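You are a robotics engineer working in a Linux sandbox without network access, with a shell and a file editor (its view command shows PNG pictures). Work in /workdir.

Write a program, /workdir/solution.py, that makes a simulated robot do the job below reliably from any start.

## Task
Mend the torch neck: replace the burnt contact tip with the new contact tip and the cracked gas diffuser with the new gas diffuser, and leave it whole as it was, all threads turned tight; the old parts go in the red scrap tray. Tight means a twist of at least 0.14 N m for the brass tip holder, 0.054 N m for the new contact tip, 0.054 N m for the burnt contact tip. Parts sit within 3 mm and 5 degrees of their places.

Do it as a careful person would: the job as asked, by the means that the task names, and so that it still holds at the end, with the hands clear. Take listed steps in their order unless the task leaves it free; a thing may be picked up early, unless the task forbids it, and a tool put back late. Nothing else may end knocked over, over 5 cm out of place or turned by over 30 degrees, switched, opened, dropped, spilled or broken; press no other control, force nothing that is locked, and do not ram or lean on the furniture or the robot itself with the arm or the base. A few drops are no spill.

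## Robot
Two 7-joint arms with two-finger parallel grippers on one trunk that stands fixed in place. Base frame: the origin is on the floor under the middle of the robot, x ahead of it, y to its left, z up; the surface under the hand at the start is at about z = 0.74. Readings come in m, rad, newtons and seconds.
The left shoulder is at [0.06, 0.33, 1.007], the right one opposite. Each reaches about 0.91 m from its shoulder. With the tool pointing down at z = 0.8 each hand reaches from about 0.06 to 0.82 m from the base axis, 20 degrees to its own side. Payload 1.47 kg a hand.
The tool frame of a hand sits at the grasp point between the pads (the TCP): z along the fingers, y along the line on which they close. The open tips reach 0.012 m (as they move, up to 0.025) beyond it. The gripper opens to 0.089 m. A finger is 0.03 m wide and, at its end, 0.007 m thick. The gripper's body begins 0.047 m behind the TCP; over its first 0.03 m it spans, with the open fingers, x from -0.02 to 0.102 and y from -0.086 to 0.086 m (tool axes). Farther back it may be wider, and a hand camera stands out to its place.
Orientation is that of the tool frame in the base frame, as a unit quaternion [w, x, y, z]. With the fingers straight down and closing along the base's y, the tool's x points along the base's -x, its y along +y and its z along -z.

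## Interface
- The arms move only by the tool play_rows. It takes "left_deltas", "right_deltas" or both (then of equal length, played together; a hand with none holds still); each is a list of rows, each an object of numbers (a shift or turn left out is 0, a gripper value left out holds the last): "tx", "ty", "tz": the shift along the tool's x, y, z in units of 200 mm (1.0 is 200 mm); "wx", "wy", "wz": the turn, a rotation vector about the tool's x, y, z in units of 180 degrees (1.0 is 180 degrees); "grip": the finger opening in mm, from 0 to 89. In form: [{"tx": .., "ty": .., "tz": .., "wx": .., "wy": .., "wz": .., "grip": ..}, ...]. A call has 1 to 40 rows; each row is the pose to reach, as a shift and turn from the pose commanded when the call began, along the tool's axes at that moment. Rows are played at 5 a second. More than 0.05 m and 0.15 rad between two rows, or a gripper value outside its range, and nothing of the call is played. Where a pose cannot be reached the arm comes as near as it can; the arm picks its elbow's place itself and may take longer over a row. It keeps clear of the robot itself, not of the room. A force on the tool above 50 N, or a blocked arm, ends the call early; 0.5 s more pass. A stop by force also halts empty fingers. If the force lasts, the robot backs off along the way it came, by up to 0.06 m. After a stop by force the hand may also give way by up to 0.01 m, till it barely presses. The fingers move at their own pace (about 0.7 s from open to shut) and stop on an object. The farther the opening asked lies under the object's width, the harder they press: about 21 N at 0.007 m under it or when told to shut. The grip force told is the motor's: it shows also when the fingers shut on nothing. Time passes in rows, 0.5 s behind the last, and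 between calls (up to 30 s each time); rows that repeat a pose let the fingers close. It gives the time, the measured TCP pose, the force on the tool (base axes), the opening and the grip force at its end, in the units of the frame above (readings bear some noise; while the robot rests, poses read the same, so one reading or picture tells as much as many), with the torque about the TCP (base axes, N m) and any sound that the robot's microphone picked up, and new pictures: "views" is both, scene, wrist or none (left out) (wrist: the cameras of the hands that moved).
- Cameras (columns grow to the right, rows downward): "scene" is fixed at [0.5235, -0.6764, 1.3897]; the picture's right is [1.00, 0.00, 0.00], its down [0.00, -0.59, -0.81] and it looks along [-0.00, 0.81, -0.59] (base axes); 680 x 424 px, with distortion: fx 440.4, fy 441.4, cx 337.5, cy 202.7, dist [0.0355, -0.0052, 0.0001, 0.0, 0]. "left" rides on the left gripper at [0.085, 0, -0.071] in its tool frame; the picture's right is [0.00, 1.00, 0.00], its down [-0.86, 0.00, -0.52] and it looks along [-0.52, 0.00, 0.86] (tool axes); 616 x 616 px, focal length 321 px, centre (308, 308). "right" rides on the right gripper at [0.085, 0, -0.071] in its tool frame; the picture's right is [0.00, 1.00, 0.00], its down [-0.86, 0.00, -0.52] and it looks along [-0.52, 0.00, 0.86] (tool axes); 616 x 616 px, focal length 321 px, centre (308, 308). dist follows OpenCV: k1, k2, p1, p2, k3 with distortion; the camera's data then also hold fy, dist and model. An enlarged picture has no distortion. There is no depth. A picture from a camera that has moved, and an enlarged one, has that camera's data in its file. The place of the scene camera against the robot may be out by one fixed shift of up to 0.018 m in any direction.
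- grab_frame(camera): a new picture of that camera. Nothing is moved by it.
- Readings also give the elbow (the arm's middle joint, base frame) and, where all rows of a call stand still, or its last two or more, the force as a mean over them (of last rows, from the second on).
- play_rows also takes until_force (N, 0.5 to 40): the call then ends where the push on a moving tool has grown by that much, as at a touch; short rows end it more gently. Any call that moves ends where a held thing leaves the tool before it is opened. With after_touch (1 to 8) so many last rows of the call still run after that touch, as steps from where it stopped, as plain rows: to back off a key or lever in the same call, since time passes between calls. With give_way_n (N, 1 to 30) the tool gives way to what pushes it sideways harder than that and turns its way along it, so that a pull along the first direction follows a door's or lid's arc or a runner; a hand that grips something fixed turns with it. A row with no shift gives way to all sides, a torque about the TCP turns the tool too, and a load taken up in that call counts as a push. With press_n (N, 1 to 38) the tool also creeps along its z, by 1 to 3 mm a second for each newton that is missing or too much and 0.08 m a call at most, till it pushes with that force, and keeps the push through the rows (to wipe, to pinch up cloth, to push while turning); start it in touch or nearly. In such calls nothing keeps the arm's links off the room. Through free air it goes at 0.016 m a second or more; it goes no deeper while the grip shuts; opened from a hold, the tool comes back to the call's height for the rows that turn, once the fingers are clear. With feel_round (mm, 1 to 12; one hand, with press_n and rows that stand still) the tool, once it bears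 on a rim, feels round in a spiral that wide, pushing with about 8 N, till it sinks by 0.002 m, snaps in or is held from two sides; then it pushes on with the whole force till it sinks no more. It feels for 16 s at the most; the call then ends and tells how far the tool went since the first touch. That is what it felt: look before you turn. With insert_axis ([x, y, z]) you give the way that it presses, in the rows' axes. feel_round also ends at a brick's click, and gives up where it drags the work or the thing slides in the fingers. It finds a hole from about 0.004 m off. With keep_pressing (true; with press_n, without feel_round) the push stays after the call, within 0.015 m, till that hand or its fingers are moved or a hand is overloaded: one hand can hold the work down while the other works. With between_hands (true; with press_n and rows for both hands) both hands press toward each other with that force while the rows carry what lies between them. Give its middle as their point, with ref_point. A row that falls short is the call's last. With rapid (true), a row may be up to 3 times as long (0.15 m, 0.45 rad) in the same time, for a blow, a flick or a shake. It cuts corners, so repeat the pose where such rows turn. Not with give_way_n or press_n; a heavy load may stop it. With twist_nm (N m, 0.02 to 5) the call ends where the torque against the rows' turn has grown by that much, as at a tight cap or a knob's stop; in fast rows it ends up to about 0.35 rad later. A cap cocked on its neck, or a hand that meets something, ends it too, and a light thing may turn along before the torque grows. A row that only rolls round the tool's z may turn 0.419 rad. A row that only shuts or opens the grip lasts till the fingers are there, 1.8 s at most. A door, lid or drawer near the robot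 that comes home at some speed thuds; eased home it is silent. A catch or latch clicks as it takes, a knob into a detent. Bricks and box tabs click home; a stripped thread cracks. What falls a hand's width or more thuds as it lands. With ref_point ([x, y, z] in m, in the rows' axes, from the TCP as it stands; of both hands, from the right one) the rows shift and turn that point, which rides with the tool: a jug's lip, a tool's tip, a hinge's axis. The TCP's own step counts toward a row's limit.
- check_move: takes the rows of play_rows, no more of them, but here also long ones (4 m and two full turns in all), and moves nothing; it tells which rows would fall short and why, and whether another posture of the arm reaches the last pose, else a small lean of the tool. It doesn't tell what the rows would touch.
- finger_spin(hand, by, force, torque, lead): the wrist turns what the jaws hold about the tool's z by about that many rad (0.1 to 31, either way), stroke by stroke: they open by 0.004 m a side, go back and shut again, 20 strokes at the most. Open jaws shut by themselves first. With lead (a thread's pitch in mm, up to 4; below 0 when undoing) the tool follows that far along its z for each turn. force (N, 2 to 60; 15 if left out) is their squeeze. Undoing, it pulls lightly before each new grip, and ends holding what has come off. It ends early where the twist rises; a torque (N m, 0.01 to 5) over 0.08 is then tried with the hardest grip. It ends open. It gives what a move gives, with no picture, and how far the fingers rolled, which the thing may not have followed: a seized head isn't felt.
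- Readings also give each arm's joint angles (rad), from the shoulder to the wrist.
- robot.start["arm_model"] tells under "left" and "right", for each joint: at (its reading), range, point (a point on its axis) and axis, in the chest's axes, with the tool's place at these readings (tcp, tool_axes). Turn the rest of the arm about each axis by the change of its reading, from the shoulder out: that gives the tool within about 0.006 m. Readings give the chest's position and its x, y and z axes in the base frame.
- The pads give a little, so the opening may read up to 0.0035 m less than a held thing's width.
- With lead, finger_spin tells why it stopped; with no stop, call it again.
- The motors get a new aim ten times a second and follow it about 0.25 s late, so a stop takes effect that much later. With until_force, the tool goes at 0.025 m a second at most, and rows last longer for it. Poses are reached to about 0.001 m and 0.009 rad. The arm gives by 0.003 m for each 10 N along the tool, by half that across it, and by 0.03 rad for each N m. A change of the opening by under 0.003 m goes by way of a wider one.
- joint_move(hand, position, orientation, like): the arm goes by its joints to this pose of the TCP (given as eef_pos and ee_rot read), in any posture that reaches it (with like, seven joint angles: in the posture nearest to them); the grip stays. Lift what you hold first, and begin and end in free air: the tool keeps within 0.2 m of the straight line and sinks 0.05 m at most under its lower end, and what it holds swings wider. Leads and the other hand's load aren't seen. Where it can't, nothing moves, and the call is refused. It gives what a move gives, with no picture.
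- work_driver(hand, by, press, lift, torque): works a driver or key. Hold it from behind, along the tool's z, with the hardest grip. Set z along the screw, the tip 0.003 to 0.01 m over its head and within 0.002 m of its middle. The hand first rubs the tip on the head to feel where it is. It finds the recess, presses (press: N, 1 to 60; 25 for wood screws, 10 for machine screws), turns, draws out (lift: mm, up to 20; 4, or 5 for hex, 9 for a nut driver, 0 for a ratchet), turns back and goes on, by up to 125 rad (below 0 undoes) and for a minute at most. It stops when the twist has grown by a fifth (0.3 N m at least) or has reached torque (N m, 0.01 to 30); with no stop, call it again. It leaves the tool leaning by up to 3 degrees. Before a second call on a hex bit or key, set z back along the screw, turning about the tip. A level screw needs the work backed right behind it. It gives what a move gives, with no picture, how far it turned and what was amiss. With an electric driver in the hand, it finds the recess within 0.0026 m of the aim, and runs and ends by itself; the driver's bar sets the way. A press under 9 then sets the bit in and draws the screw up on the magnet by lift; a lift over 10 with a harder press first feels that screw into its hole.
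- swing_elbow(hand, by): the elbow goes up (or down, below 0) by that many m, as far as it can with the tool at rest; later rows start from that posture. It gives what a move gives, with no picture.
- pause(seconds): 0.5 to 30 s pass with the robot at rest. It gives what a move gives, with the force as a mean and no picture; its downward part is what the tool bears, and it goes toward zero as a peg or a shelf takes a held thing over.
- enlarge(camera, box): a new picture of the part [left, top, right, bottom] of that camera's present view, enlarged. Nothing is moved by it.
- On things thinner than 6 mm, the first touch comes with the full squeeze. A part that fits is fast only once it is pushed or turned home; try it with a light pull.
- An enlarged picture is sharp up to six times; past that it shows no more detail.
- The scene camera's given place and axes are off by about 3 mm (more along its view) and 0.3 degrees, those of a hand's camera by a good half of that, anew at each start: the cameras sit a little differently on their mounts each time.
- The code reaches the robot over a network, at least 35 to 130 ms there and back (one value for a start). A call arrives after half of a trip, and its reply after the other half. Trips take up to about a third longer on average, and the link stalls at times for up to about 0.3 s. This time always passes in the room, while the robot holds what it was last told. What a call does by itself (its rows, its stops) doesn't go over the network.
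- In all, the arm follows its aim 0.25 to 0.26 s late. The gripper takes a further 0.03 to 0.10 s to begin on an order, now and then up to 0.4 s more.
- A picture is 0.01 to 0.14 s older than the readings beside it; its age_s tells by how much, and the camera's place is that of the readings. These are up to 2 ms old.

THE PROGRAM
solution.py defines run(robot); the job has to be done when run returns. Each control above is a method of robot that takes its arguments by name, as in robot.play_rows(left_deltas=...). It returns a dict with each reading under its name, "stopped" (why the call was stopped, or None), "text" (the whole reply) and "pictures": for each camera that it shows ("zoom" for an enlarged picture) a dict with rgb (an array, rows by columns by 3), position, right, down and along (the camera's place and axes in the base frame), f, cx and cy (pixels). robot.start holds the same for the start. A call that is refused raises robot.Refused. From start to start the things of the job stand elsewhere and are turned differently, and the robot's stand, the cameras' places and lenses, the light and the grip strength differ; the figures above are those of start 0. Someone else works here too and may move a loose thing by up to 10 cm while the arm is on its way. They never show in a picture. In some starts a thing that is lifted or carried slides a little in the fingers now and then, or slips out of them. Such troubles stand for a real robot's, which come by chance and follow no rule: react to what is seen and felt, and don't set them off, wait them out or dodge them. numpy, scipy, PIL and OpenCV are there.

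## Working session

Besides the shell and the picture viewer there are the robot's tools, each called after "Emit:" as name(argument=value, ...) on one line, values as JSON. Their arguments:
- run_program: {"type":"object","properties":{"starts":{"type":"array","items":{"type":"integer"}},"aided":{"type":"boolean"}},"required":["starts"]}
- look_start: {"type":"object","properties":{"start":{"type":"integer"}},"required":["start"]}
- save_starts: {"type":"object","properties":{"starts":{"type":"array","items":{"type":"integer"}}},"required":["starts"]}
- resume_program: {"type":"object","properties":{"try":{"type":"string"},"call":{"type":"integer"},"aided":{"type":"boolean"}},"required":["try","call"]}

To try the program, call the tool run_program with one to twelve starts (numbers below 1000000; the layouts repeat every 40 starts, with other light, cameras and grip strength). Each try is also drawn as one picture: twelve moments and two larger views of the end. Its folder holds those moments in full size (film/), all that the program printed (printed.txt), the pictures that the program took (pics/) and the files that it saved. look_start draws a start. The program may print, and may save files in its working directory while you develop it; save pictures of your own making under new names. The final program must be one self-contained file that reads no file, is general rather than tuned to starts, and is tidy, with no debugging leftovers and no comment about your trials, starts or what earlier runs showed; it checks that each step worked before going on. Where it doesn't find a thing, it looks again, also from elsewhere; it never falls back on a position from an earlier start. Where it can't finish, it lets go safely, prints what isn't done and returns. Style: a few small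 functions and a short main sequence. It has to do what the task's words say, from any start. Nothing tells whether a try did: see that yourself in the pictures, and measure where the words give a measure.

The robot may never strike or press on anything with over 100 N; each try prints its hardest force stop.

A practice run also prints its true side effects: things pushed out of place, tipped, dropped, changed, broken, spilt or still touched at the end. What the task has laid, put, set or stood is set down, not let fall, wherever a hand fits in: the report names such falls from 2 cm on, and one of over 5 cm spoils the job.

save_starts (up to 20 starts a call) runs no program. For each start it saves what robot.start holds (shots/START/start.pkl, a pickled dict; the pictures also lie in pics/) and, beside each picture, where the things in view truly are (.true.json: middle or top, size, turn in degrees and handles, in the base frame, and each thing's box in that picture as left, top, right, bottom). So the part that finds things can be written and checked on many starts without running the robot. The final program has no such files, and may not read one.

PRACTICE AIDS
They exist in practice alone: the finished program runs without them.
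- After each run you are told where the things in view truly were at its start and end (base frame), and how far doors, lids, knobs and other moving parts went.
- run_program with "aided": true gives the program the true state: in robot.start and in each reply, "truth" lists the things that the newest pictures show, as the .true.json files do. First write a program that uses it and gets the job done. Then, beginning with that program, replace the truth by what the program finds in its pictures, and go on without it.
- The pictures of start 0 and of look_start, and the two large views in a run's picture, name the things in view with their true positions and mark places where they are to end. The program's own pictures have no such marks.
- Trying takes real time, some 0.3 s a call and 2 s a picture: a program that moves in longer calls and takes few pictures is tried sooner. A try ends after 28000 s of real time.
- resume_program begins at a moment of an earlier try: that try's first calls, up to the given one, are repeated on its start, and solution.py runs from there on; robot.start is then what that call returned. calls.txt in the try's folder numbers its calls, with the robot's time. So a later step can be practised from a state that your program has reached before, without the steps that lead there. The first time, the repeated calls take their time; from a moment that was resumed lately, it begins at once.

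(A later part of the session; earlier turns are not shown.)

```bash
cd /workdir && ls && ls src tmp runs | head -100 && cat tmp/build.sh && cat src/a_base.py src/b_vision.py
```

```text
pics
runs
shots
solution.py
src
start0
tmp
runs:
002_start1
004_start0
005_start0
006_start0
007_start0
008_start0
009_start0
010_start0
011_start0
012_start0
012_start17
012_start2
012_start22
012_start24
012_start25
012_start28
012_start31
013_start0
014_start0
015_start0

src:
a_base.py
a_motion.py
b_vision.py
c_hand.py
d_bench.py
e_job.py
z_debug.py

tmp:
a.png
ba.py
ba2.py
build.sh
c1.py
c2.py
cams.py
e2.py
e3.py
e4.py
e5.py
e6.py
e7.py
e8.py
e9.py
geo.py
hs0.png
hs20.png
ld.py
lib.py
log.txt
m1.png
mont.py
mounts.pkl
sheet.py
sheet0.png
sheet12.png
sheet24.png
sheet36.png
v1.py
v2.py
v3.py
x1.py
#!/bin/bash
cd /workdir
python - "$@" <<'P'
import sys
parts=['a_base','b_vision','c_hand','d_bench','e_job']
s='\n\n'.join(open(f'src/{p}.py').read() for p in parts)
if 'final' in sys.argv:
    s=''.join(l for l in s.splitlines(True) if '# DEBUG' not in l)
else:
    s+='\n\n'+open('src/z_debug.py').read()
    for a in sys.argv[1:]: s+='\n\n'+open(a).read()
open('solution.py','w').write(s); compile(s,'solution.py','exec'); print(len(s.splitlines()),'lines')
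P
"""Mends the torch neck: swaps the contact tip and the gas diffuser and tightens every thread."""
from collections import namedtuple
from functools import cached_property
from itertools import product

import cv2
import numpy as np
from scipy import ndimage
from scipy.spatial.transform import Rotation as Rot

UP = np.array([0.0, 0.0, 1.0])
DOWN = Rot.from_quat([0, 1, 0, 0])
TABLE = 0.74
BLOCK_TOP, TRAY_RIM = TABLE + 0.011, TABLE + 0.025
HEXAGON, HOLDER_TOP, TORCH_TOP = TABLE + 0.124, TABLE + 0.154, TABLE + 0.18
TRAVEL_Z = TORCH_TOP + 0.07
TRAY_SIZE = np.array([0.118, 0.088])
THREAD_PITCH = 1.25
FINGERTIP = 0.025
FINGER_ROW = 358
CELL = 0.002
SUPPORT, HELD_SUPPORT, SEATED_SUPPORT = 0.36, 0.3, 0.3

Pose = namedtuple('Pose', 'middle axis')


class Stuck(Exception):
    """A step cannot be finished."""


class Retry(Exception):
    """Something went amiss that a fresh look and another go may mend."""


def orient(yaw, pitch=0.0):
    """Tool orientation: turned by yaw about the vertical, leaning by pitch toward its camera (degrees)."""
    return Rot.from_euler('ZY', [yaw, -pitch], degrees=True) * DOWN


def at(point, z):
    return np.array([point[0], point[1], z])


def apart(a, b):
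    return float(np.hypot(a[0] - b[0], a[1] - b[1]))


def unit(vectors):
    return vectors / np.maximum(np.linalg.norm(vectors, axis=-1, keepdims=True), 1e-12)


def heading(degrees):
    return np.array([np.cos(np.radians(degrees)), np.sin(np.radians(degrees)), 0.0])
class View:
    """A picture with the place and axes of its camera; offset is the mount's error in the camera's axes."""

    def __init__(self, picture, offset=np.zeros(3)):
        self.rgb, self.f = picture['rgb'], picture['f']
        self.centre = np.array([picture['cx'], picture['cy']]) - 0.5
        self.axes = np.array([picture['right'], picture['down'], picture['along']]).T
        self.pos = picture['position'] + self.axes @ offset
        self.widened = {}

    def pixel(self, points):
        local = (np.asarray(points) - self.pos) @ self.axes
        return self.centre + self.f * local[..., :2] / np.maximum(local[..., 2:], 1e-3)

    def ground(self, pixels, z):
        """Where the rays through these pixels meet the level z."""
        flat = (np.asarray(pixels, float) - self.centre) / self.f
        rays = np.concatenate([flat, np.ones_like(flat[..., :1])], -1) @ self.axes.T
        return self.pos + rays * (z - self.pos[2]) / np.minimum(rays[..., 2:], -1e-3)

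    def inside(self, pixels, margin=2):
        return np.all((pixels > margin) & (pixels < np.array(self.rgb.shape[1::-1]) - 1 - margin), axis=-1)

    @cached_property
    def smooth(self):
        return cv2.GaussianBlur(np.sqrt(self.rgb.astype(np.float32) + 4), (0, 0), 1.1)

    def sample(self, pixels):
        return cv2.remap(self.smooth, pixels.astype(np.float32), None, cv2.INTER_CUBIC, borderMode=cv2.BORDER_REPLICATE)

    @cached_property
    def ridges(self):
        """For eight directions, how clearly each pixel lies on an edge that faces that way (0 to 1)."""
        gx, gy = cv2.Sobel(self.smooth, -1, 1, 0), cv2.Sobel(self.smooth, -1, 0, 1)
        xx, xy, yy = (gx * gx).sum(2), (gx * gy).sum(2), (gy * gy).sum(2)
        maps = []
        for angle in np.arange(8) * 22.5:
            c, s, _ = heading(angle).tolist()
            across = np.sqrt(np.abs(c * c * xx + 2 * c * s * xy + s * s * yy))
            along = np.sqrt(np.abs(xx + yy - across ** 2))
            line = cv2.line(np.zeros((5, 5), np.uint8), (round(2 - 2 * c), round(2 - 2 * s)),
                            (round(2 + 2 * c), round(2 + 2 * s)), 1)
            clear = np.maximum(across - 1.2 * along - 0.5, 0) / (across + 0.7)
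            maps.append(clear * (across >= cv2.dilate(across, line)))
        return maps

    def edge_score(self, pixels, normals, slack):
        """How well these pixels lie on edges with these normals, give or take slack pixels."""
        if slack not in self.widened:
            box = np.ones((2 * slack + 1,) * 2, np.uint8)
            self.widened[slack] = np.array([np.pad(cv2.blur(cv2.dilate(m, box), (slack | 1,) * 2), 1) for m in self.ridges])
        maps = self.widened[slack]
        way = np.round(np.arctan2(normals[:, 1], normals[:, 0]) * 8 / np.pi).astype(int) % 8
        u, v = (np.clip(pixels[..., i] + 1.5, 0, maps.shape[2 - i] - 1).astype(np.int32) for i in (0, 1))
        return maps[way, v, u].mean(-1)


class Shape:
    """A turned body, given by the corners (radius, height) of its half section in mm, anticlockwise."""

    def __init__(self, *corners):
        corners = np.array(corners, float)
        self.radius, self.length = corners.max(0) / 1000
        self.section = np.zeros((int(self.length * 2e4) + 3, int(self.radius * 2e4) + 3), np.uint8)
        cv2.fillPoly(self.section, [np.round(corners * 20 + [0, 1]).astype(np.int32)], 1)
        self.section = cv2.erode(self.section, np.ones((5, 5), np.uint8), borderValue=0)
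        self.corners = corners / 1000 - [0, self.length / 2]
        self.faces = unit(np.roll(self.corners, -1, 0) - self.corners)[:, ::-1] * [1, -1]

    def hides(self, points, eye):
        steps = np.r_[0.0003, 0.0006, np.arange(0.001, self.length + self.radius, 0.0007)]
        rays = points[:, None] + unit(eye - points)[:, None] * steps[:, None]
        rows = np.clip((rays[..., 2] + self.length / 2) * 2e4 + 1, 0, self.section.shape[0] - 1).astype(int)
        columns = np.minimum(np.hypot(rays[..., 0], rays[..., 1]) * 2e4, self.section.shape[1] - 1).astype(int)
        return self.section[rows, columns].any(1)

    def edges(self, pose, eye):
        """Points along the outline and the sharp rims as seen from eye, and their directions."""
        toward = eye - pose.middle
        front = unit(toward - (toward @ pose.axis) * pose.axis + 1e-9)
        frame = np.array([front, np.cross(pose.axis, front), pose.axis])
        eye, spacing, points, ways = frame @ toward, self.radius / 8, [], []
        for i, (r, z) in enumerate(self.corners):
            before, after = self.faces[i - 1], self.faces[i]
            turn = np.linspace(0, 2 * np.pi, max(12, int(2 * np.pi * r / spacing)), endpoint=False)
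            c, s = np.cos(turn), np.sin(turn)
            facing = [n[0] * (eye[0] * c - r) + n[1] * (eye[2] - z) > 0 for n in (before, after)]
            edge = (facing[0] != facing[1]) | (facing[0] & (before @ after < 0.3))
            points.append(np.c_[r * c, r * s, z + 0 * c][edge])
            ways.append(np.c_[-s, c, 0 * c][edge])
            run = self.corners[(i + 1) % len(self.corners)] - (r, z)
            grazing = (r - after[1] / max(after[0], 1e-6) * (eye[2] - z)) / eye[0]
            count = int(np.linalg.norm(run) / spacing * unit(eye)[0])
            for side in (-1, 1) if after[0] > 0.5 and abs(grazing) < 1 and count else ():
                outward = np.array([[grazing, side * np.sqrt(1 - grazing ** 2), 0], UP])
                points.append(((r, z) + np.outer(np.arange(count) + 0.5, run / count)) @ outward)
                ways.append(np.tile(unit(run) @ outward, (count, 1)))
        points, ways = np.vstack(points), np.vstack(ways)
        shown = ~self.hides(points, eye)
        return pose.middle + points[shown] @ frame, ways[shown] @ frame


def shifts(*vectors):
    return np.c_[np.reshape(vectors, (-1, 3)), np.zeros((len(vectors), 3))]


def turns(*vectors):
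    return np.roll(shifts(*vectors), 3, axis=1)


def moved(pose, motion):
    return Pose(pose.middle + motion[:3], Rot.from_rotvec(motion[3:]).apply(pose.axis))


def outline(shape, view, pose, motions):
    """The shape's edge pixels, their normals, and how each pixel goes with each of the motions."""
    points, ways = shape.edges(pose, view.pos)
    pixels = view.pixel(points)
    normals = unit(view.pixel(points + 1e-4 * ways) - pixels)[:, ::-1] * [1, -1]
    nudges = motions[:, None, :3] + np.cross(motions[:, None, 3:], points - pose.middle)
    return pixels, normals, (view.pixel(points + 0.01 * nudges) - pixels) / 0.01


def search(shape, view, pose, motions):
    """The pose, within the span of the motions, whose outline lies best on the picture's edges."""
    window, gone = np.inf, np.zeros(len(motions))
    while window > 3:
        pixels, normals, flow = outline(shape, view, pose, motions)
        _, spans, ways = np.linalg.svd((flow * normals).sum(2).T / np.sqrt(len(pixels)), full_matrices=False)
        reach = np.minimum(1.3 * spans, window)
        slack = next(s for s in (1, 2, 4, 8, 16, 32, 64) if np.prod(2 * (reach // s) + 1) < 6000)
        grid = np.array(list(product(*(np.arange(-(r // slack), r // slack + 1) for r in reach))))
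        grid = grid * slack / spans @ ways
        grid = grid[np.abs(grid + gone).max(1) < 1.1]
        every = slice(None, None, 1 + len(pixels) // 150)
        tried = pixels[every].astype(np.float32) + np.tensordot(grid.astype(np.float32), flow[:, every].astype(np.float32), 1)
        best = grid[np.argmax(view.edge_score(tried, normals[every], slack) - 0.01 * ((grid + gone) ** 2).sum(1))]
        pose, gone, window = moved(pose, best @ motions), gone + best, min(3 * slack, window / 2)
    return pose


def polish(shape, view, pose, motions):
    """Pull the outline onto the nearest edges; returns the pose and how well it is borne out (0 to 1)."""
    gone = np.zeros(len(motions))
    for reach in (5, 4, 3, 2.5, 2.5):
        pixels, normals, flow = outline(shape, view, pose, motions)
        steps = np.arange(-reach - 0.5, reach + 0.6, 0.25)
        colours = view.sample(pixels[:, None] + steps[:, None] * normals[:, None])
        slopes = np.linalg.norm(colours[:, 4:] - colours[:, :-4], axis=2)
        peak = slopes.argmax(1)
        found = (peak > 0) & (peak < slopes.shape[1] - 1) & view.inside(pixels)
        weights = found * slopes.max(1) ** 2 / (slopes.max(1) ** 2 + 0.04)
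        effect, misses = (flow * normals).sum(2).T, steps[peak + 2]
        change = np.zeros(len(motions))
        for _ in range(6):
            trust = 0.3 * weights / (1 + ((misses - effect @ change) / (reach / 4)) ** 2)
            change = np.linalg.solve(effect.T * trust @ effect + np.eye(len(motions)), effect.T * trust @ misses - gone)
        pose, gone = moved(pose, change @ motions), gone + change
    pixels, normals, _ = outline(shape, view, pose, motions)
    return pose, float(view.edge_score(pixels, normals, 2))


def fit(shape, view, pose, wide, fine=np.zeros((0, 6))):
    """Find a shape near a pose: searched for along the wide motions, then polished along the fine ones too."""
    return polish(shape, view, search(shape, view, pose, wide), np.vstack([wide, fine]))


NOZZLE_SHAPE = Shape((10.6, 0), (13.45, 0), (13.45, 59.5), (9.95, 80.8), (7.9, 80.8), (10.6, 59.5))
DIFFUSER_SHAPE = Shape((8.1, 0), (9.15, 0), (9.95, 0.8), (9.95, 17.7), (9.15, 18.5), (8.1, 18.5), (7.3, 17.7), (7.3, 0.8))
TIP_SHAPE = Shape((0.7, 0), (3, 0), (3.6, 0.7), (3.6, 7), (5.3, 7), (5.87, 7.6), (5.87, 25.6), (3.5, 32.7), (2.9, 33.2), (0.7, 33.2))
```

```bash
cd /workdir && cat src/c_hand.py src/d_bench.py
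```

```text
class Part:
    """A loose part: the height of its foot on the torch, and of the fingertips over its foot when it is held."""

    def __init__(self, name, shape, colour, seat, hold):
        self.name, self.shape, self.colour, self.seat, self.hold = name, shape, colour, TABLE + seat, hold
        self.width = 2 * shape.radius
        self.pose = None
        self.on_torch = False


class Hand:
    """One arm with its gripper and camera."""

    def __init__(self, robot, name, readings):
        self.robot, self.name, self.readings = robot, name, readings
        self.side = 1 if name == 'left' else -1
        self.shoulder = np.array(readings['chest position']) + readings['arm_model'][name]['point'][0]
        first = View(readings['pictures'][name])
        self.lens = (self.rot.inv().apply(first.pos - self.pos), self.rot.inv().as_matrix() @ first.axes, first)
        self.offset, self.calibrated, self.grey = np.zeros(3), False, None
        self.load, self.held = None, None

    def call(self, control, **arguments):
        reply = getattr(self.robot, control)(**arguments)
        self.readings.update({key: value for key, value in reply.items() if key != 'pictures'})
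        trace(self, control, arguments, reply)  # DEBUG
        return reply

    def read(self, what):
        return np.array(self.readings[f'{self.name}_{what}'])

    @property
    def pos(self):
        return self.read('eef_pos')

    @property
    def rot(self):
        return Rot.from_quat(np.roll(self.read('ee_rot'), -1))

    @property
    def width(self):
        return float(self.read('gripper_width'))

    def bearing(self, point):
        return np.degrees(np.arctan2(point[1] - self.shoulder[1], point[0] - self.shoulder[0]))

    @property
    def angles(self):
        """Yaw, counted through the wrist's whole range, and pitch."""
        _, across, along = self.rot.as_matrix().T
        yaw = np.degrees(np.arctan2(-across[0], across[1]))
        wound = self.bearing(self.pos) + self.side * (np.degrees(self.read('joint angles')[6]) + 180)
        return np.array([yaw + 360 * np.round((wound - yaw) / 360), np.degrees(np.arctan2(along @ heading(yaw), -along[2]))])

    def wind(self, yaw, point):
        """The same yaw within the wrist's range at that point, or None in the wrist's dead sector."""
        turn = self.side * (yaw - self.bearing(point)) % 360
        return self.bearing(point) + self.side * turn if 24 < turn < 325 else None

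    def reaches(self, pos, rot):
        along = rot.apply(UP)
        wrist = pos - 0.247 * along - self.shoulder
        depth = wrist @ along
        stretch = np.hypot(depth, np.linalg.norm(wrist - depth * along) - 0.076)
        return 0.22 < stretch < 0.636 and wrist[0] > 0.1 and wrist[1] * self.side > -0.52

    def holds(self, part):
        return -0.0045 < self.width - part.width < 0.003

    def play(self, poses, grip=None, **options):
        """Play poses given in the base frame as rows; returns why they stopped, or None."""
        back, rows = self.rot.inv(), []
        for pos, rot in poses:
            steps = np.r_[back.apply(pos - self.pos) / 0.2, (back * rot).as_rotvec() / np.pi]
            rows.append(dict(zip(('tx', 'ty', 'tz', 'wx', 'wy', 'wz'), steps.tolist())))
            if grip is not None:
                rows[-1]['grip'] = round(grip * 1000, 1)
        stopped = self.call('play_rows', **{f'{self.name}_deltas': rows}, **options)['stopped']
        if self.load and stopped and 'until_force' not in options:
            self.call('pause', seconds=0.8)
        if self.load and not self.holds(self.load):
            part, self.load = self.load, None
            part.pose = Pose(self.pos, UP)
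            raise Retry(f'the {part.name} slipped out of the fingers')
        return stopped

    def glide(self, pos, angles=None, step=0.04, **options):
        """Go along a straight line, step m a row; returns why it stopped early, or None."""
        while True:
            here, now = self.pos, self.angles
            turn = np.zeros(2) if angles is None else angles - now
            count = int(max(np.linalg.norm(pos - here) / step, np.abs(turn).sum() / 7.5)) + 1
            shares = np.arange(1, min(count, 22) + 1) / count
            poses = [(here + s * (pos - here), self.rot if angles is None else orient(*(now + s * turn))) for s in shares]
            stopped = self.play(poses, **options)
            progress = np.linalg.norm(self.pos - here) / step + np.abs(self.angles - now).sum() / 7.5
            if stopped or count <= 22 or progress < 8:
                return stopped

    def settle(self, pos, angles, within=0.001, **options):
        """Go to a pose through free air and correct until the reading agrees."""
        for _ in range(6):
            self.glide(pos, angles, **options)
            miss = np.linalg.norm((pos - self.pos) * [1, 1, 0.4])
            twist = (self.rot.inv() * orient(*angles)).magnitude()
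            if miss < within and twist < 12 * within + 0.004:
                break
        if miss > 0.005 or twist > 0.06:
            raise Retry(f'the {self.name} hand did not get where it was sent')

    def clear_height(self):
        """The height at which the hand and its load pass over the torch."""
        hang = 0 if self.load is None else self.load.shape.length / 2 + self.held.middle[2]
        return max(TRAVEL_Z, TORCH_TOP + 0.012 + hang)

    def rise(self):
        if self.pos[2] < self.clear_height() - 0.005:
            self.glide(at(self.pos, self.clear_height()), step=0.025)

    def travel(self, pos, angles, **options):
        """Rise and cross above everything on the table, to end over pos."""
        self.rise()
        self.settle(at(pos, max(pos[2], self.clear_height())), angles, within=0.002, **options)

    def lower(self, z, force=4, step=0.005):
        """Go straight down to z, or only until something is touched; tells whether something was."""
        return bool(self.glide(at(self.pos, z), step=step, until_force=force))

    def grip(self, width):
        self.play([(self.pos, self.rot)], grip=width)

    def seize(self, part, pose):
        self.grip(0)
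        if not self.holds(part):
            self.grip(min(part.width + 0.016, 0.089))
            raise Retry(f'the fingers missed the {part.name}')
        self.load, self.held = part, self.to_tool(pose)

    def release(self):
        self.load.pose = self.to_base(self.held)
        self.load = None
        self.grip(self.width + 0.01)

    def to_tool(self, pose):
        return Pose(self.rot.inv().apply(pose.middle - self.pos), self.rot.inv().apply(pose.axis))

    def to_base(self, pose):
        return Pose(self.pos + self.rot.apply(pose.middle), self.rot.apply(pose.axis))

    def look(self):
        view = View(self.call('grab_frame', camera=self.name)['pictures'][self.name], self.offset)
        if self.grey is None:
            self.grey = np.median(view.rgb[100:FINGER_ROW].reshape(-1, 3), axis=0)
        return view

    def zoom(self, point, radius):
        """An enlarged picture of the ball of that radius round a point."""
        place, axes, lens = self.lens
        local = (self.rot.inv().apply(point - self.pos) - place) @ axes - self.offset
        half = int(np.clip(lens.f * radius / local[2], 52, 300))
        u, v = np.clip(lens.centre + lens.f * local[:2] / local[2], half, len(lens.rgb) - half).astype(int).tolist()
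        reply = self.call('enlarge', camera=self.name, box=[u - half, v - half, u + half, v + half])
        return View(reply['pictures']['zoom'], self.offset)

    def inspect(self):
        """Measure how the load sits between the fingers; tells whether it was made out."""
        shape, pose = self.load.shape, self.to_base(self.held)
        x, y, z = self.rot.as_matrix().T
        view = self.zoom(pose.middle, 0.55 * shape.length + 0.016)
        for scale in (1, 3):
            wide = np.vstack([shifts(0.005 * scale * x, 0.006 * scale * z, 0.0005 * y), turns(0.12 * scale * y)])
            found, support = fit(shape, view, pose, wide, turns(0.005 * np.cross(y, pose.axis)))
            show('inspect', self, self.load, view, found, support)  # DEBUG
            if support > HELD_SUPPORT:
                self.held = self.to_tool(found)
                return True
        return False
GRID = np.stack(np.meshgrid(np.arange(0.16, 0.92, CELL), np.arange(-0.56, 0.62, CELL), indexing='ij'), -1)


def colour_masks(rgb, grey):
    """Which pixels are copper, red, blue, white or dark, judged against the table's grey."""
    tone = cv2.GaussianBlur(rgb.astype(np.float32), (0, 0), 0.7) / grey + 0.01
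    r, g, b = np.moveaxis(tone, 2, 0)
    masks = {'copper': (r > 1.25 * g) & (g > 1.22 * b) & (r > 0.33) & (r < 2.6 * g),
             'red': (r > 2.2 * g) & (g < 1.3 * b) & (r > 0.3),
             'blue': (b > 1.4 * r) & (b > 1.18 * g) & (b > 0.25)}
    masks['dark'] = (tone.max(2) < 0.52) & (b < 1.6 * r) & (r < 2.2 * g)
    plain = ~np.any(list(masks.values()), axis=0)
    around = cv2.blur(g * plain, (45, 45)) / (cv2.blur(plain * 1.0, (45, 45)) + 1e-6)
    masks['white'] = plain & (g > 1.17 * around) & (r > b)
    return masks


def has_colour(part, view, pose, grey):
    """Whether the picture shows the part's colour within its outline."""
    hull = cv2.convexHull(view.pixel(part.shape.edges(pose, view.pos)[0]).astype(np.int32))
    inside = cv2.fillConvexPoly(np.zeros(view.rgb.shape[:2], np.uint8), hull, 1) > 0
    r, g, b = np.percentile(view.rgb[inside] / grey, 65, axis=0) if inside.any() else np.zeros(3)
    say(f'   colour {part.name} {r:.2f} {g:.2f} {b:.2f}')  # DEBUG
    return {'copper': r > 0.42 and r > 1.5 * b, 'white': b > 0.62 and r < 1.4 * b, 'dark': r < 0.62 and b < 0.55}[part.colour]


def from_above(view, mask, z):
    """A picture's mask as a map over GRID, for things at the level z."""
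    pixels = view.pixel(np.dstack([GRID, np.full(GRID.shape[:2], z)])).astype(np.float32)
    return cv2.remap(mask.astype(np.uint8), pixels, None, cv2.INTER_NEAREST) > 0


def blobs(mask):
    """The points of each connected patch of a map."""
    labels, _ = ndimage.label(ndimage.binary_closing(mask), np.ones((3, 3)))
    return [GRID[box][labels[box] == i + 1] for i, box in enumerate(ndimage.find_objects(labels))]


def column(middle, radius, top):
    """Points on an upright cylinder that stands on the table."""
    ring = np.array([at(middle, 0) + radius * heading(a) for a in range(0, 360, 30)])
    return np.vstack([ring + z * UP for z in np.arange(top, TABLE, -0.012)])


def gripper_boxes(opening):
    """Boxes (lowest and highest corner, tool frame) that enclose the gripper."""
    half, knuckle = opening / 2, 0.055 + 0.4 * opening
    finger = [((-0.015, half, 0.015), (0.015, half + 0.008, FINGERTIP)),
              ((-0.015, half, -0.012), (0.015, half + 0.014, 0.016)),
              ((-0.015, half, -0.028), (0.015, half + 0.021, -0.012))]
    body = [((-0.018, -knuckle, -0.075), (0.018, knuckle, -0.028)), ((-0.028, -0.052, -0.07), (0.034, 0.052, -0.045)),
            ((-0.038, -0.052, -0.15), (0.038, 0.052, -0.07)), ((-0.055, -0.018, -0.117), (0, 0.018, -0.08)),
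            ((0.07, -0.017, -0.1), (0.108, 0.017, -0.065)), ((0, -0.012, -0.13), (0.08, 0.012, -0.08)),
            ((-0.045, -0.045, -0.3), (0.045, 0.045, -0.15))]
    return np.sort(np.vstack([finger, np.array(finger) * [1, -1, 1], body]), axis=1)


class Bench:
    """The two hands and what is known of the things on the table."""

    def __init__(self, robot):
        readings = dict(robot.start)
        self.hands = [Hand(robot, name, readings) for name in ('right', 'left')]
        self.hand = self.hands[0]
        self.nozzle = Part('nozzle', NOZZLE_SHAPE, 'copper', seat=0.0987, hold=0.026)
        self.old_tip = Part('burnt contact tip', TIP_SHAPE, 'dark', seat=0.147, hold=0.011)
        self.old_diffuser = Part('cracked gas diffuser', DIFFUSER_SHAPE, 'dark', seat=0.134, hold=0.004)
        self.new_tip = Part('new contact tip', TIP_SHAPE, 'copper', seat=0.147, hold=0.011)
        self.new_diffuser = Part('new gas diffuser', DIFFUSER_SHAPE, 'white', seat=0.134, hold=0.004)
        self.parts = [self.nozzle, self.old_tip, self.old_diffuser, self.new_tip, self.new_diffuser]
        self.torch = self.tray = self.view = self.masks = None
        self.blue = np.zeros(GRID.shape[:2], bool)

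    def park(self, hand):
        place = np.array([0.36, 0.43 * hand.side, 1.08])
        if np.linalg.norm(hand.pos - place) > 0.02:
            hand.travel(place, (60 * hand.side, 0))

    def use(self, hand):
        """Make room for this hand."""
        self.park(self.hands[hand is self.hands[0]])
        self.hand = hand
        return hand

    def look(self):
        """Take a picture with the working hand and note the blue things and the tray in it."""
        view = self.view = self.hand.look()
        clear = np.zeros(view.rgb.shape[:2], bool)
        clear[:FINGER_ROW - 70 * bool(self.hand.load)] = True
        self.masks = {name: mask & clear for name, mask in colour_masks(view.rgb, self.hand.grey).items()}
        seen = from_above(view, clear, BLOCK_TOP)
        self.blue[seen] = from_above(view, self.masks['blue'], BLOCK_TOP)[seen]
        red = cv2.morphologyEx(self.masks['red'].astype(np.uint8), cv2.MORPH_CLOSE, np.ones((9, 9), np.uint8))
        red = from_above(view, red, TRAY_RIM) & from_above(view, red, TABLE + 0.008)
        patches = [patch for patch in blobs(red) if len(patch) * CELL ** 2 > 0.001]
        if patches:
            middle, size, turn = cv2.minAreaRect(np.vstack(patches).astype(np.float32) * 1000)
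            say(f'   tray {np.round(middle)} {np.round(size)} {turn:.0f}')  # DEBUG
            if np.abs(np.sort(size)[::-1] / 1000 - TRAY_SIZE).max() < 0.014:
                self.tray = Pose(at(middle, 0) / 1000, heading(turn + 90 * (size[1] > size[0])))

    def scan(self):
        """Look over the table from one place after another."""
        for hand in sorted(self.hands, key=lambda hand: hand is not self.hand):
            for x, y, z, yaw in (0.49, 0.06, 1.15, 0), (0.5, 0.24, 1.13, 15), (0.34, 0.1, 1.15, 0), (0.56, 0.14, 1.07, 90):
                self.use(hand).travel(np.array([x, y * hand.side, z]), (yaw * hand.side, 0))
                self.look()
                yield

    def tray_margin(self, point):
        """How far a point lies inside the tray's outline."""
        if self.tray is None:
            return -1
        away = at(point, 0) - self.tray.middle
        return (TRAY_SIZE / 2 - np.abs([away @ self.tray.axis, away @ np.cross(UP, self.tray.axis)])).min()

    def floor(self, point):
        """The height of what a part rests on at this point."""
        ahead, aside = (at(point, 0) - self.torch)[:2]
        on_plate = -0.03 < ahead < 0.085 and abs(aside) < 0.04
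        return TABLE + (0.004 if self.tray_margin(point) > 0 else 0.006 * on_plate)

    def spot_torch(self):
        """Find the nozzle as an upright streak of copper in the latest picture."""
        levels = np.linspace(self.nozzle.seat + 0.008, TORCH_TOP - 0.008, 7)
        votes = ndimage.gaussian_filter(np.mean([from_above(self.view, self.masks['copper'], z) for z in levels], axis=0), 3)
        if votes.max() > 0.6:
            pose = self.seated(self.nozzle, GRID[np.unravel_index(votes.argmax(), votes.shape)])
            view = self.hand.zoom(pose.middle, 0.06)
            pose, support = fit(NOZZLE_SHAPE, view, pose, shifts(*np.diag([0.015, 0.015, 0.005])))
            show('torch', self.hand, self.nozzle, view, pose, support)  # DEBUG
            if support > SUPPORT:
                self.torch = at(pose.middle, 0)

    def seated(self, part, place=None):
        """The pose of a part that is home on the torch."""
        return Pose(at(self.torch if place is None else place, part.seat + part.shape.length / 2), UP)

    def resting(self, part, place, axis):
        shape = part.shape
        return Pose(at(place, self.floor(place) + (shape.length / 2 if abs(axis[2]) > 0.5 else shape.radius)), axis)

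    def examine(self, part, place, axes, spread):
        """The part's pose, if an enlarged picture shows it near that place with about one of these axes."""
        view = self.hand.zoom(self.resting(part, place, axes[0]).middle, 0.55 * part.shape.length + spread + 0.008)
        best, most = None, SUPPORT
        for axis in axes:
            wide = np.vstack([shifts(*np.eye(3)[:2] * spread), turns(0.2 * UP)][:1 + (abs(axis[2]) < 0.5)])
            pose, support = fit(part.shape, view, self.resting(part, place, axis), wide,
                                shifts(UP * (0.0003 if self.hand.calibrated else 0.003)))
            if support > most:
                best, most = pose, support
            if most > SUPPORT + 0.2:
                break
        show('examine', self.hand, part, view, best or pose, most if best else support)  # DEBUG
        return best if best and has_colour(part, view, best, self.hand.grey) else None

    def spot(self, part):
        """Look for a loose part in the latest picture, the likeliest patches of its colour first."""
        shape, places = part.shape, []
        for patch in blobs(from_above(self.view, self.masks[part.colour], TABLE + 0.35 * shape.length + 0.004)):
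            place = patch.mean(0)
            if 0.12 < len(patch) * CELL ** 2 / (part.width * shape.length) < 3 and place[0] < self.torch[0] + 0.22:
                places.append(place)
        expected = self.torch - [0.1, 0, 0] if part.pose is None else part.pose.middle
        places.sort(key=lambda place: apart(place, expected) + 4 * max(place[0] - self.torch[0] - 0.11, 0)
                    + 0.3 * (self.floor(place) > TABLE and part.colour != 'dark'))
        for place in places[:4]:
            pose = self.examine(part, place, [UP, *map(heading, range(0, 360, 20)), -UP], 0.008 + 0.15 * shape.length)
            if pose:
                part.pose = pose
                return True
        return False

    def find(self, part):
        if not any(self.spot(part) for _ in self.scan()):
            raise Stuck(f'the {part.name} is nowhere to be seen')

    def obstacles(self, but=None):
        """Points on everything that stands on the table."""
        points = [column(self.torch, 0.014, TORCH_TOP), column(self.torch + [0.02, 0, 0], 0.014, TABLE + 0.08),
                  column(self.torch + [0.04, 0, 0], 0.02, TABLE + 0.05)]
        blue = GRID[::2, ::2][ndimage.binary_opening(self.blue)[::2, ::2]]
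        points.append(np.c_[blue, np.full(len(blue), BLOCK_TOP)])
        if self.tray:
            sides = np.array([self.tray.axis, np.cross(UP, self.tray.axis)]) * TRAY_SIZE[:, None] / 2
            rim = np.array([(a, b)[::way] for a in np.linspace(-1, 1, 21) for b in (-1, 1) for way in (1, -1)]) @ sides
            points += [self.tray.middle + rim + z * UP for z in (TRAY_RIM, TRAY_RIM - 0.012)]
        for part in self.parts:
            if part.pose and part is not but and not part.on_torch:
                ends = [part.pose.middle + share * part.shape.length * part.pose.axis for share in (-0.4, 0, 0.4)]
                points += [column(end, part.shape.radius, max(end[2], TABLE) + part.shape.radius) for end in ends]
        return np.vstack(points)

    def clearance(self, tcp, rot, opening, obstacles):
        """The least gap that the gripper keeps, here and straight above; the leaflet leans away behind the work."""
        boxes = gripper_boxes(opening)
        local = rot.inv().apply(obstacles[np.linalg.norm((obstacles - tcp)[:, :2], axis=1) < 0.25] - tcp)[:, None]
        gaps = np.linalg.norm(np.maximum(np.maximum(boxes[:, 0] - local, local - boxes[:, 1]), 0), axis=2)
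        corners = tcp + rot.apply(np.array([corner for box in boxes for corner in product(*box.T)]))
        leaflet = max(self.torch[0] + 0.1, tcp[0] + 0.035) + 0.65 * (corners[:, 2] - TABLE) - corners[:, 0]
        return min(gaps.min(initial=1), leaflet.min(), corners[48:, 2].min() - TABLE)

    def plan(self, hands, options, opening, but):
        """The cheapest (hand, tcp, angles) among the options (cost, tcp, yaw, pitch) that is in reach and clear."""
        obstacles, best, least = self.obstacles(but), None, np.inf
        for hand, (cost, tcp, yaw, pitch) in product(hands, options):
            yaw = hand.wind(yaw, tcp)
            if yaw is None:
                continue
            cost += abs(yaw - hand.angles[0]) / 400 + 0.3 * (hand is not self.hand)
            rot = orient(yaw, pitch)
            if cost < least and hand.reaches(tcp, rot) and hand.reaches(at(tcp, TRAVEL_Z), rot):
                gap = self.clearance(tcp, rot, opening, obstacles)
                cost += 100 * max(0.014 - gap, 0)
                if gap > 0.002 and cost < least:
                    best, least = (hand, tcp, (yaw, pitch)), cost
        return best

    def free_spots(self, part):
        """Places on the robot's side of the torch, the roomiest and nearest first."""
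        obstacles = self.obstacles(part)
        spots = [self.torch + [x, y, 0] for x in np.arange(-0.24, -0.01, 0.02) for y in np.arange(-0.24, 0.25, 0.02)]
        room = [min(np.linalg.norm((obstacles - spot)[:, :2], axis=1).min(), 0.11) for spot in spots]
        merit = [r - 0.1 * apart(spot, self.hand.pos) - 0.1 * abs(spot[1]) for r, spot in zip(room, spots)]
        return [spots[i] for i in np.argsort(merit)[::-1] if room[i] > 0.04 and spots[i][0] > 0.34]

    def torch_hands(self):
        """The hands that can work upright over the torch."""
        return [hand for hand in self.hands if hand.reaches(at(self.torch, TRAVEL_Z), DOWN)]
```

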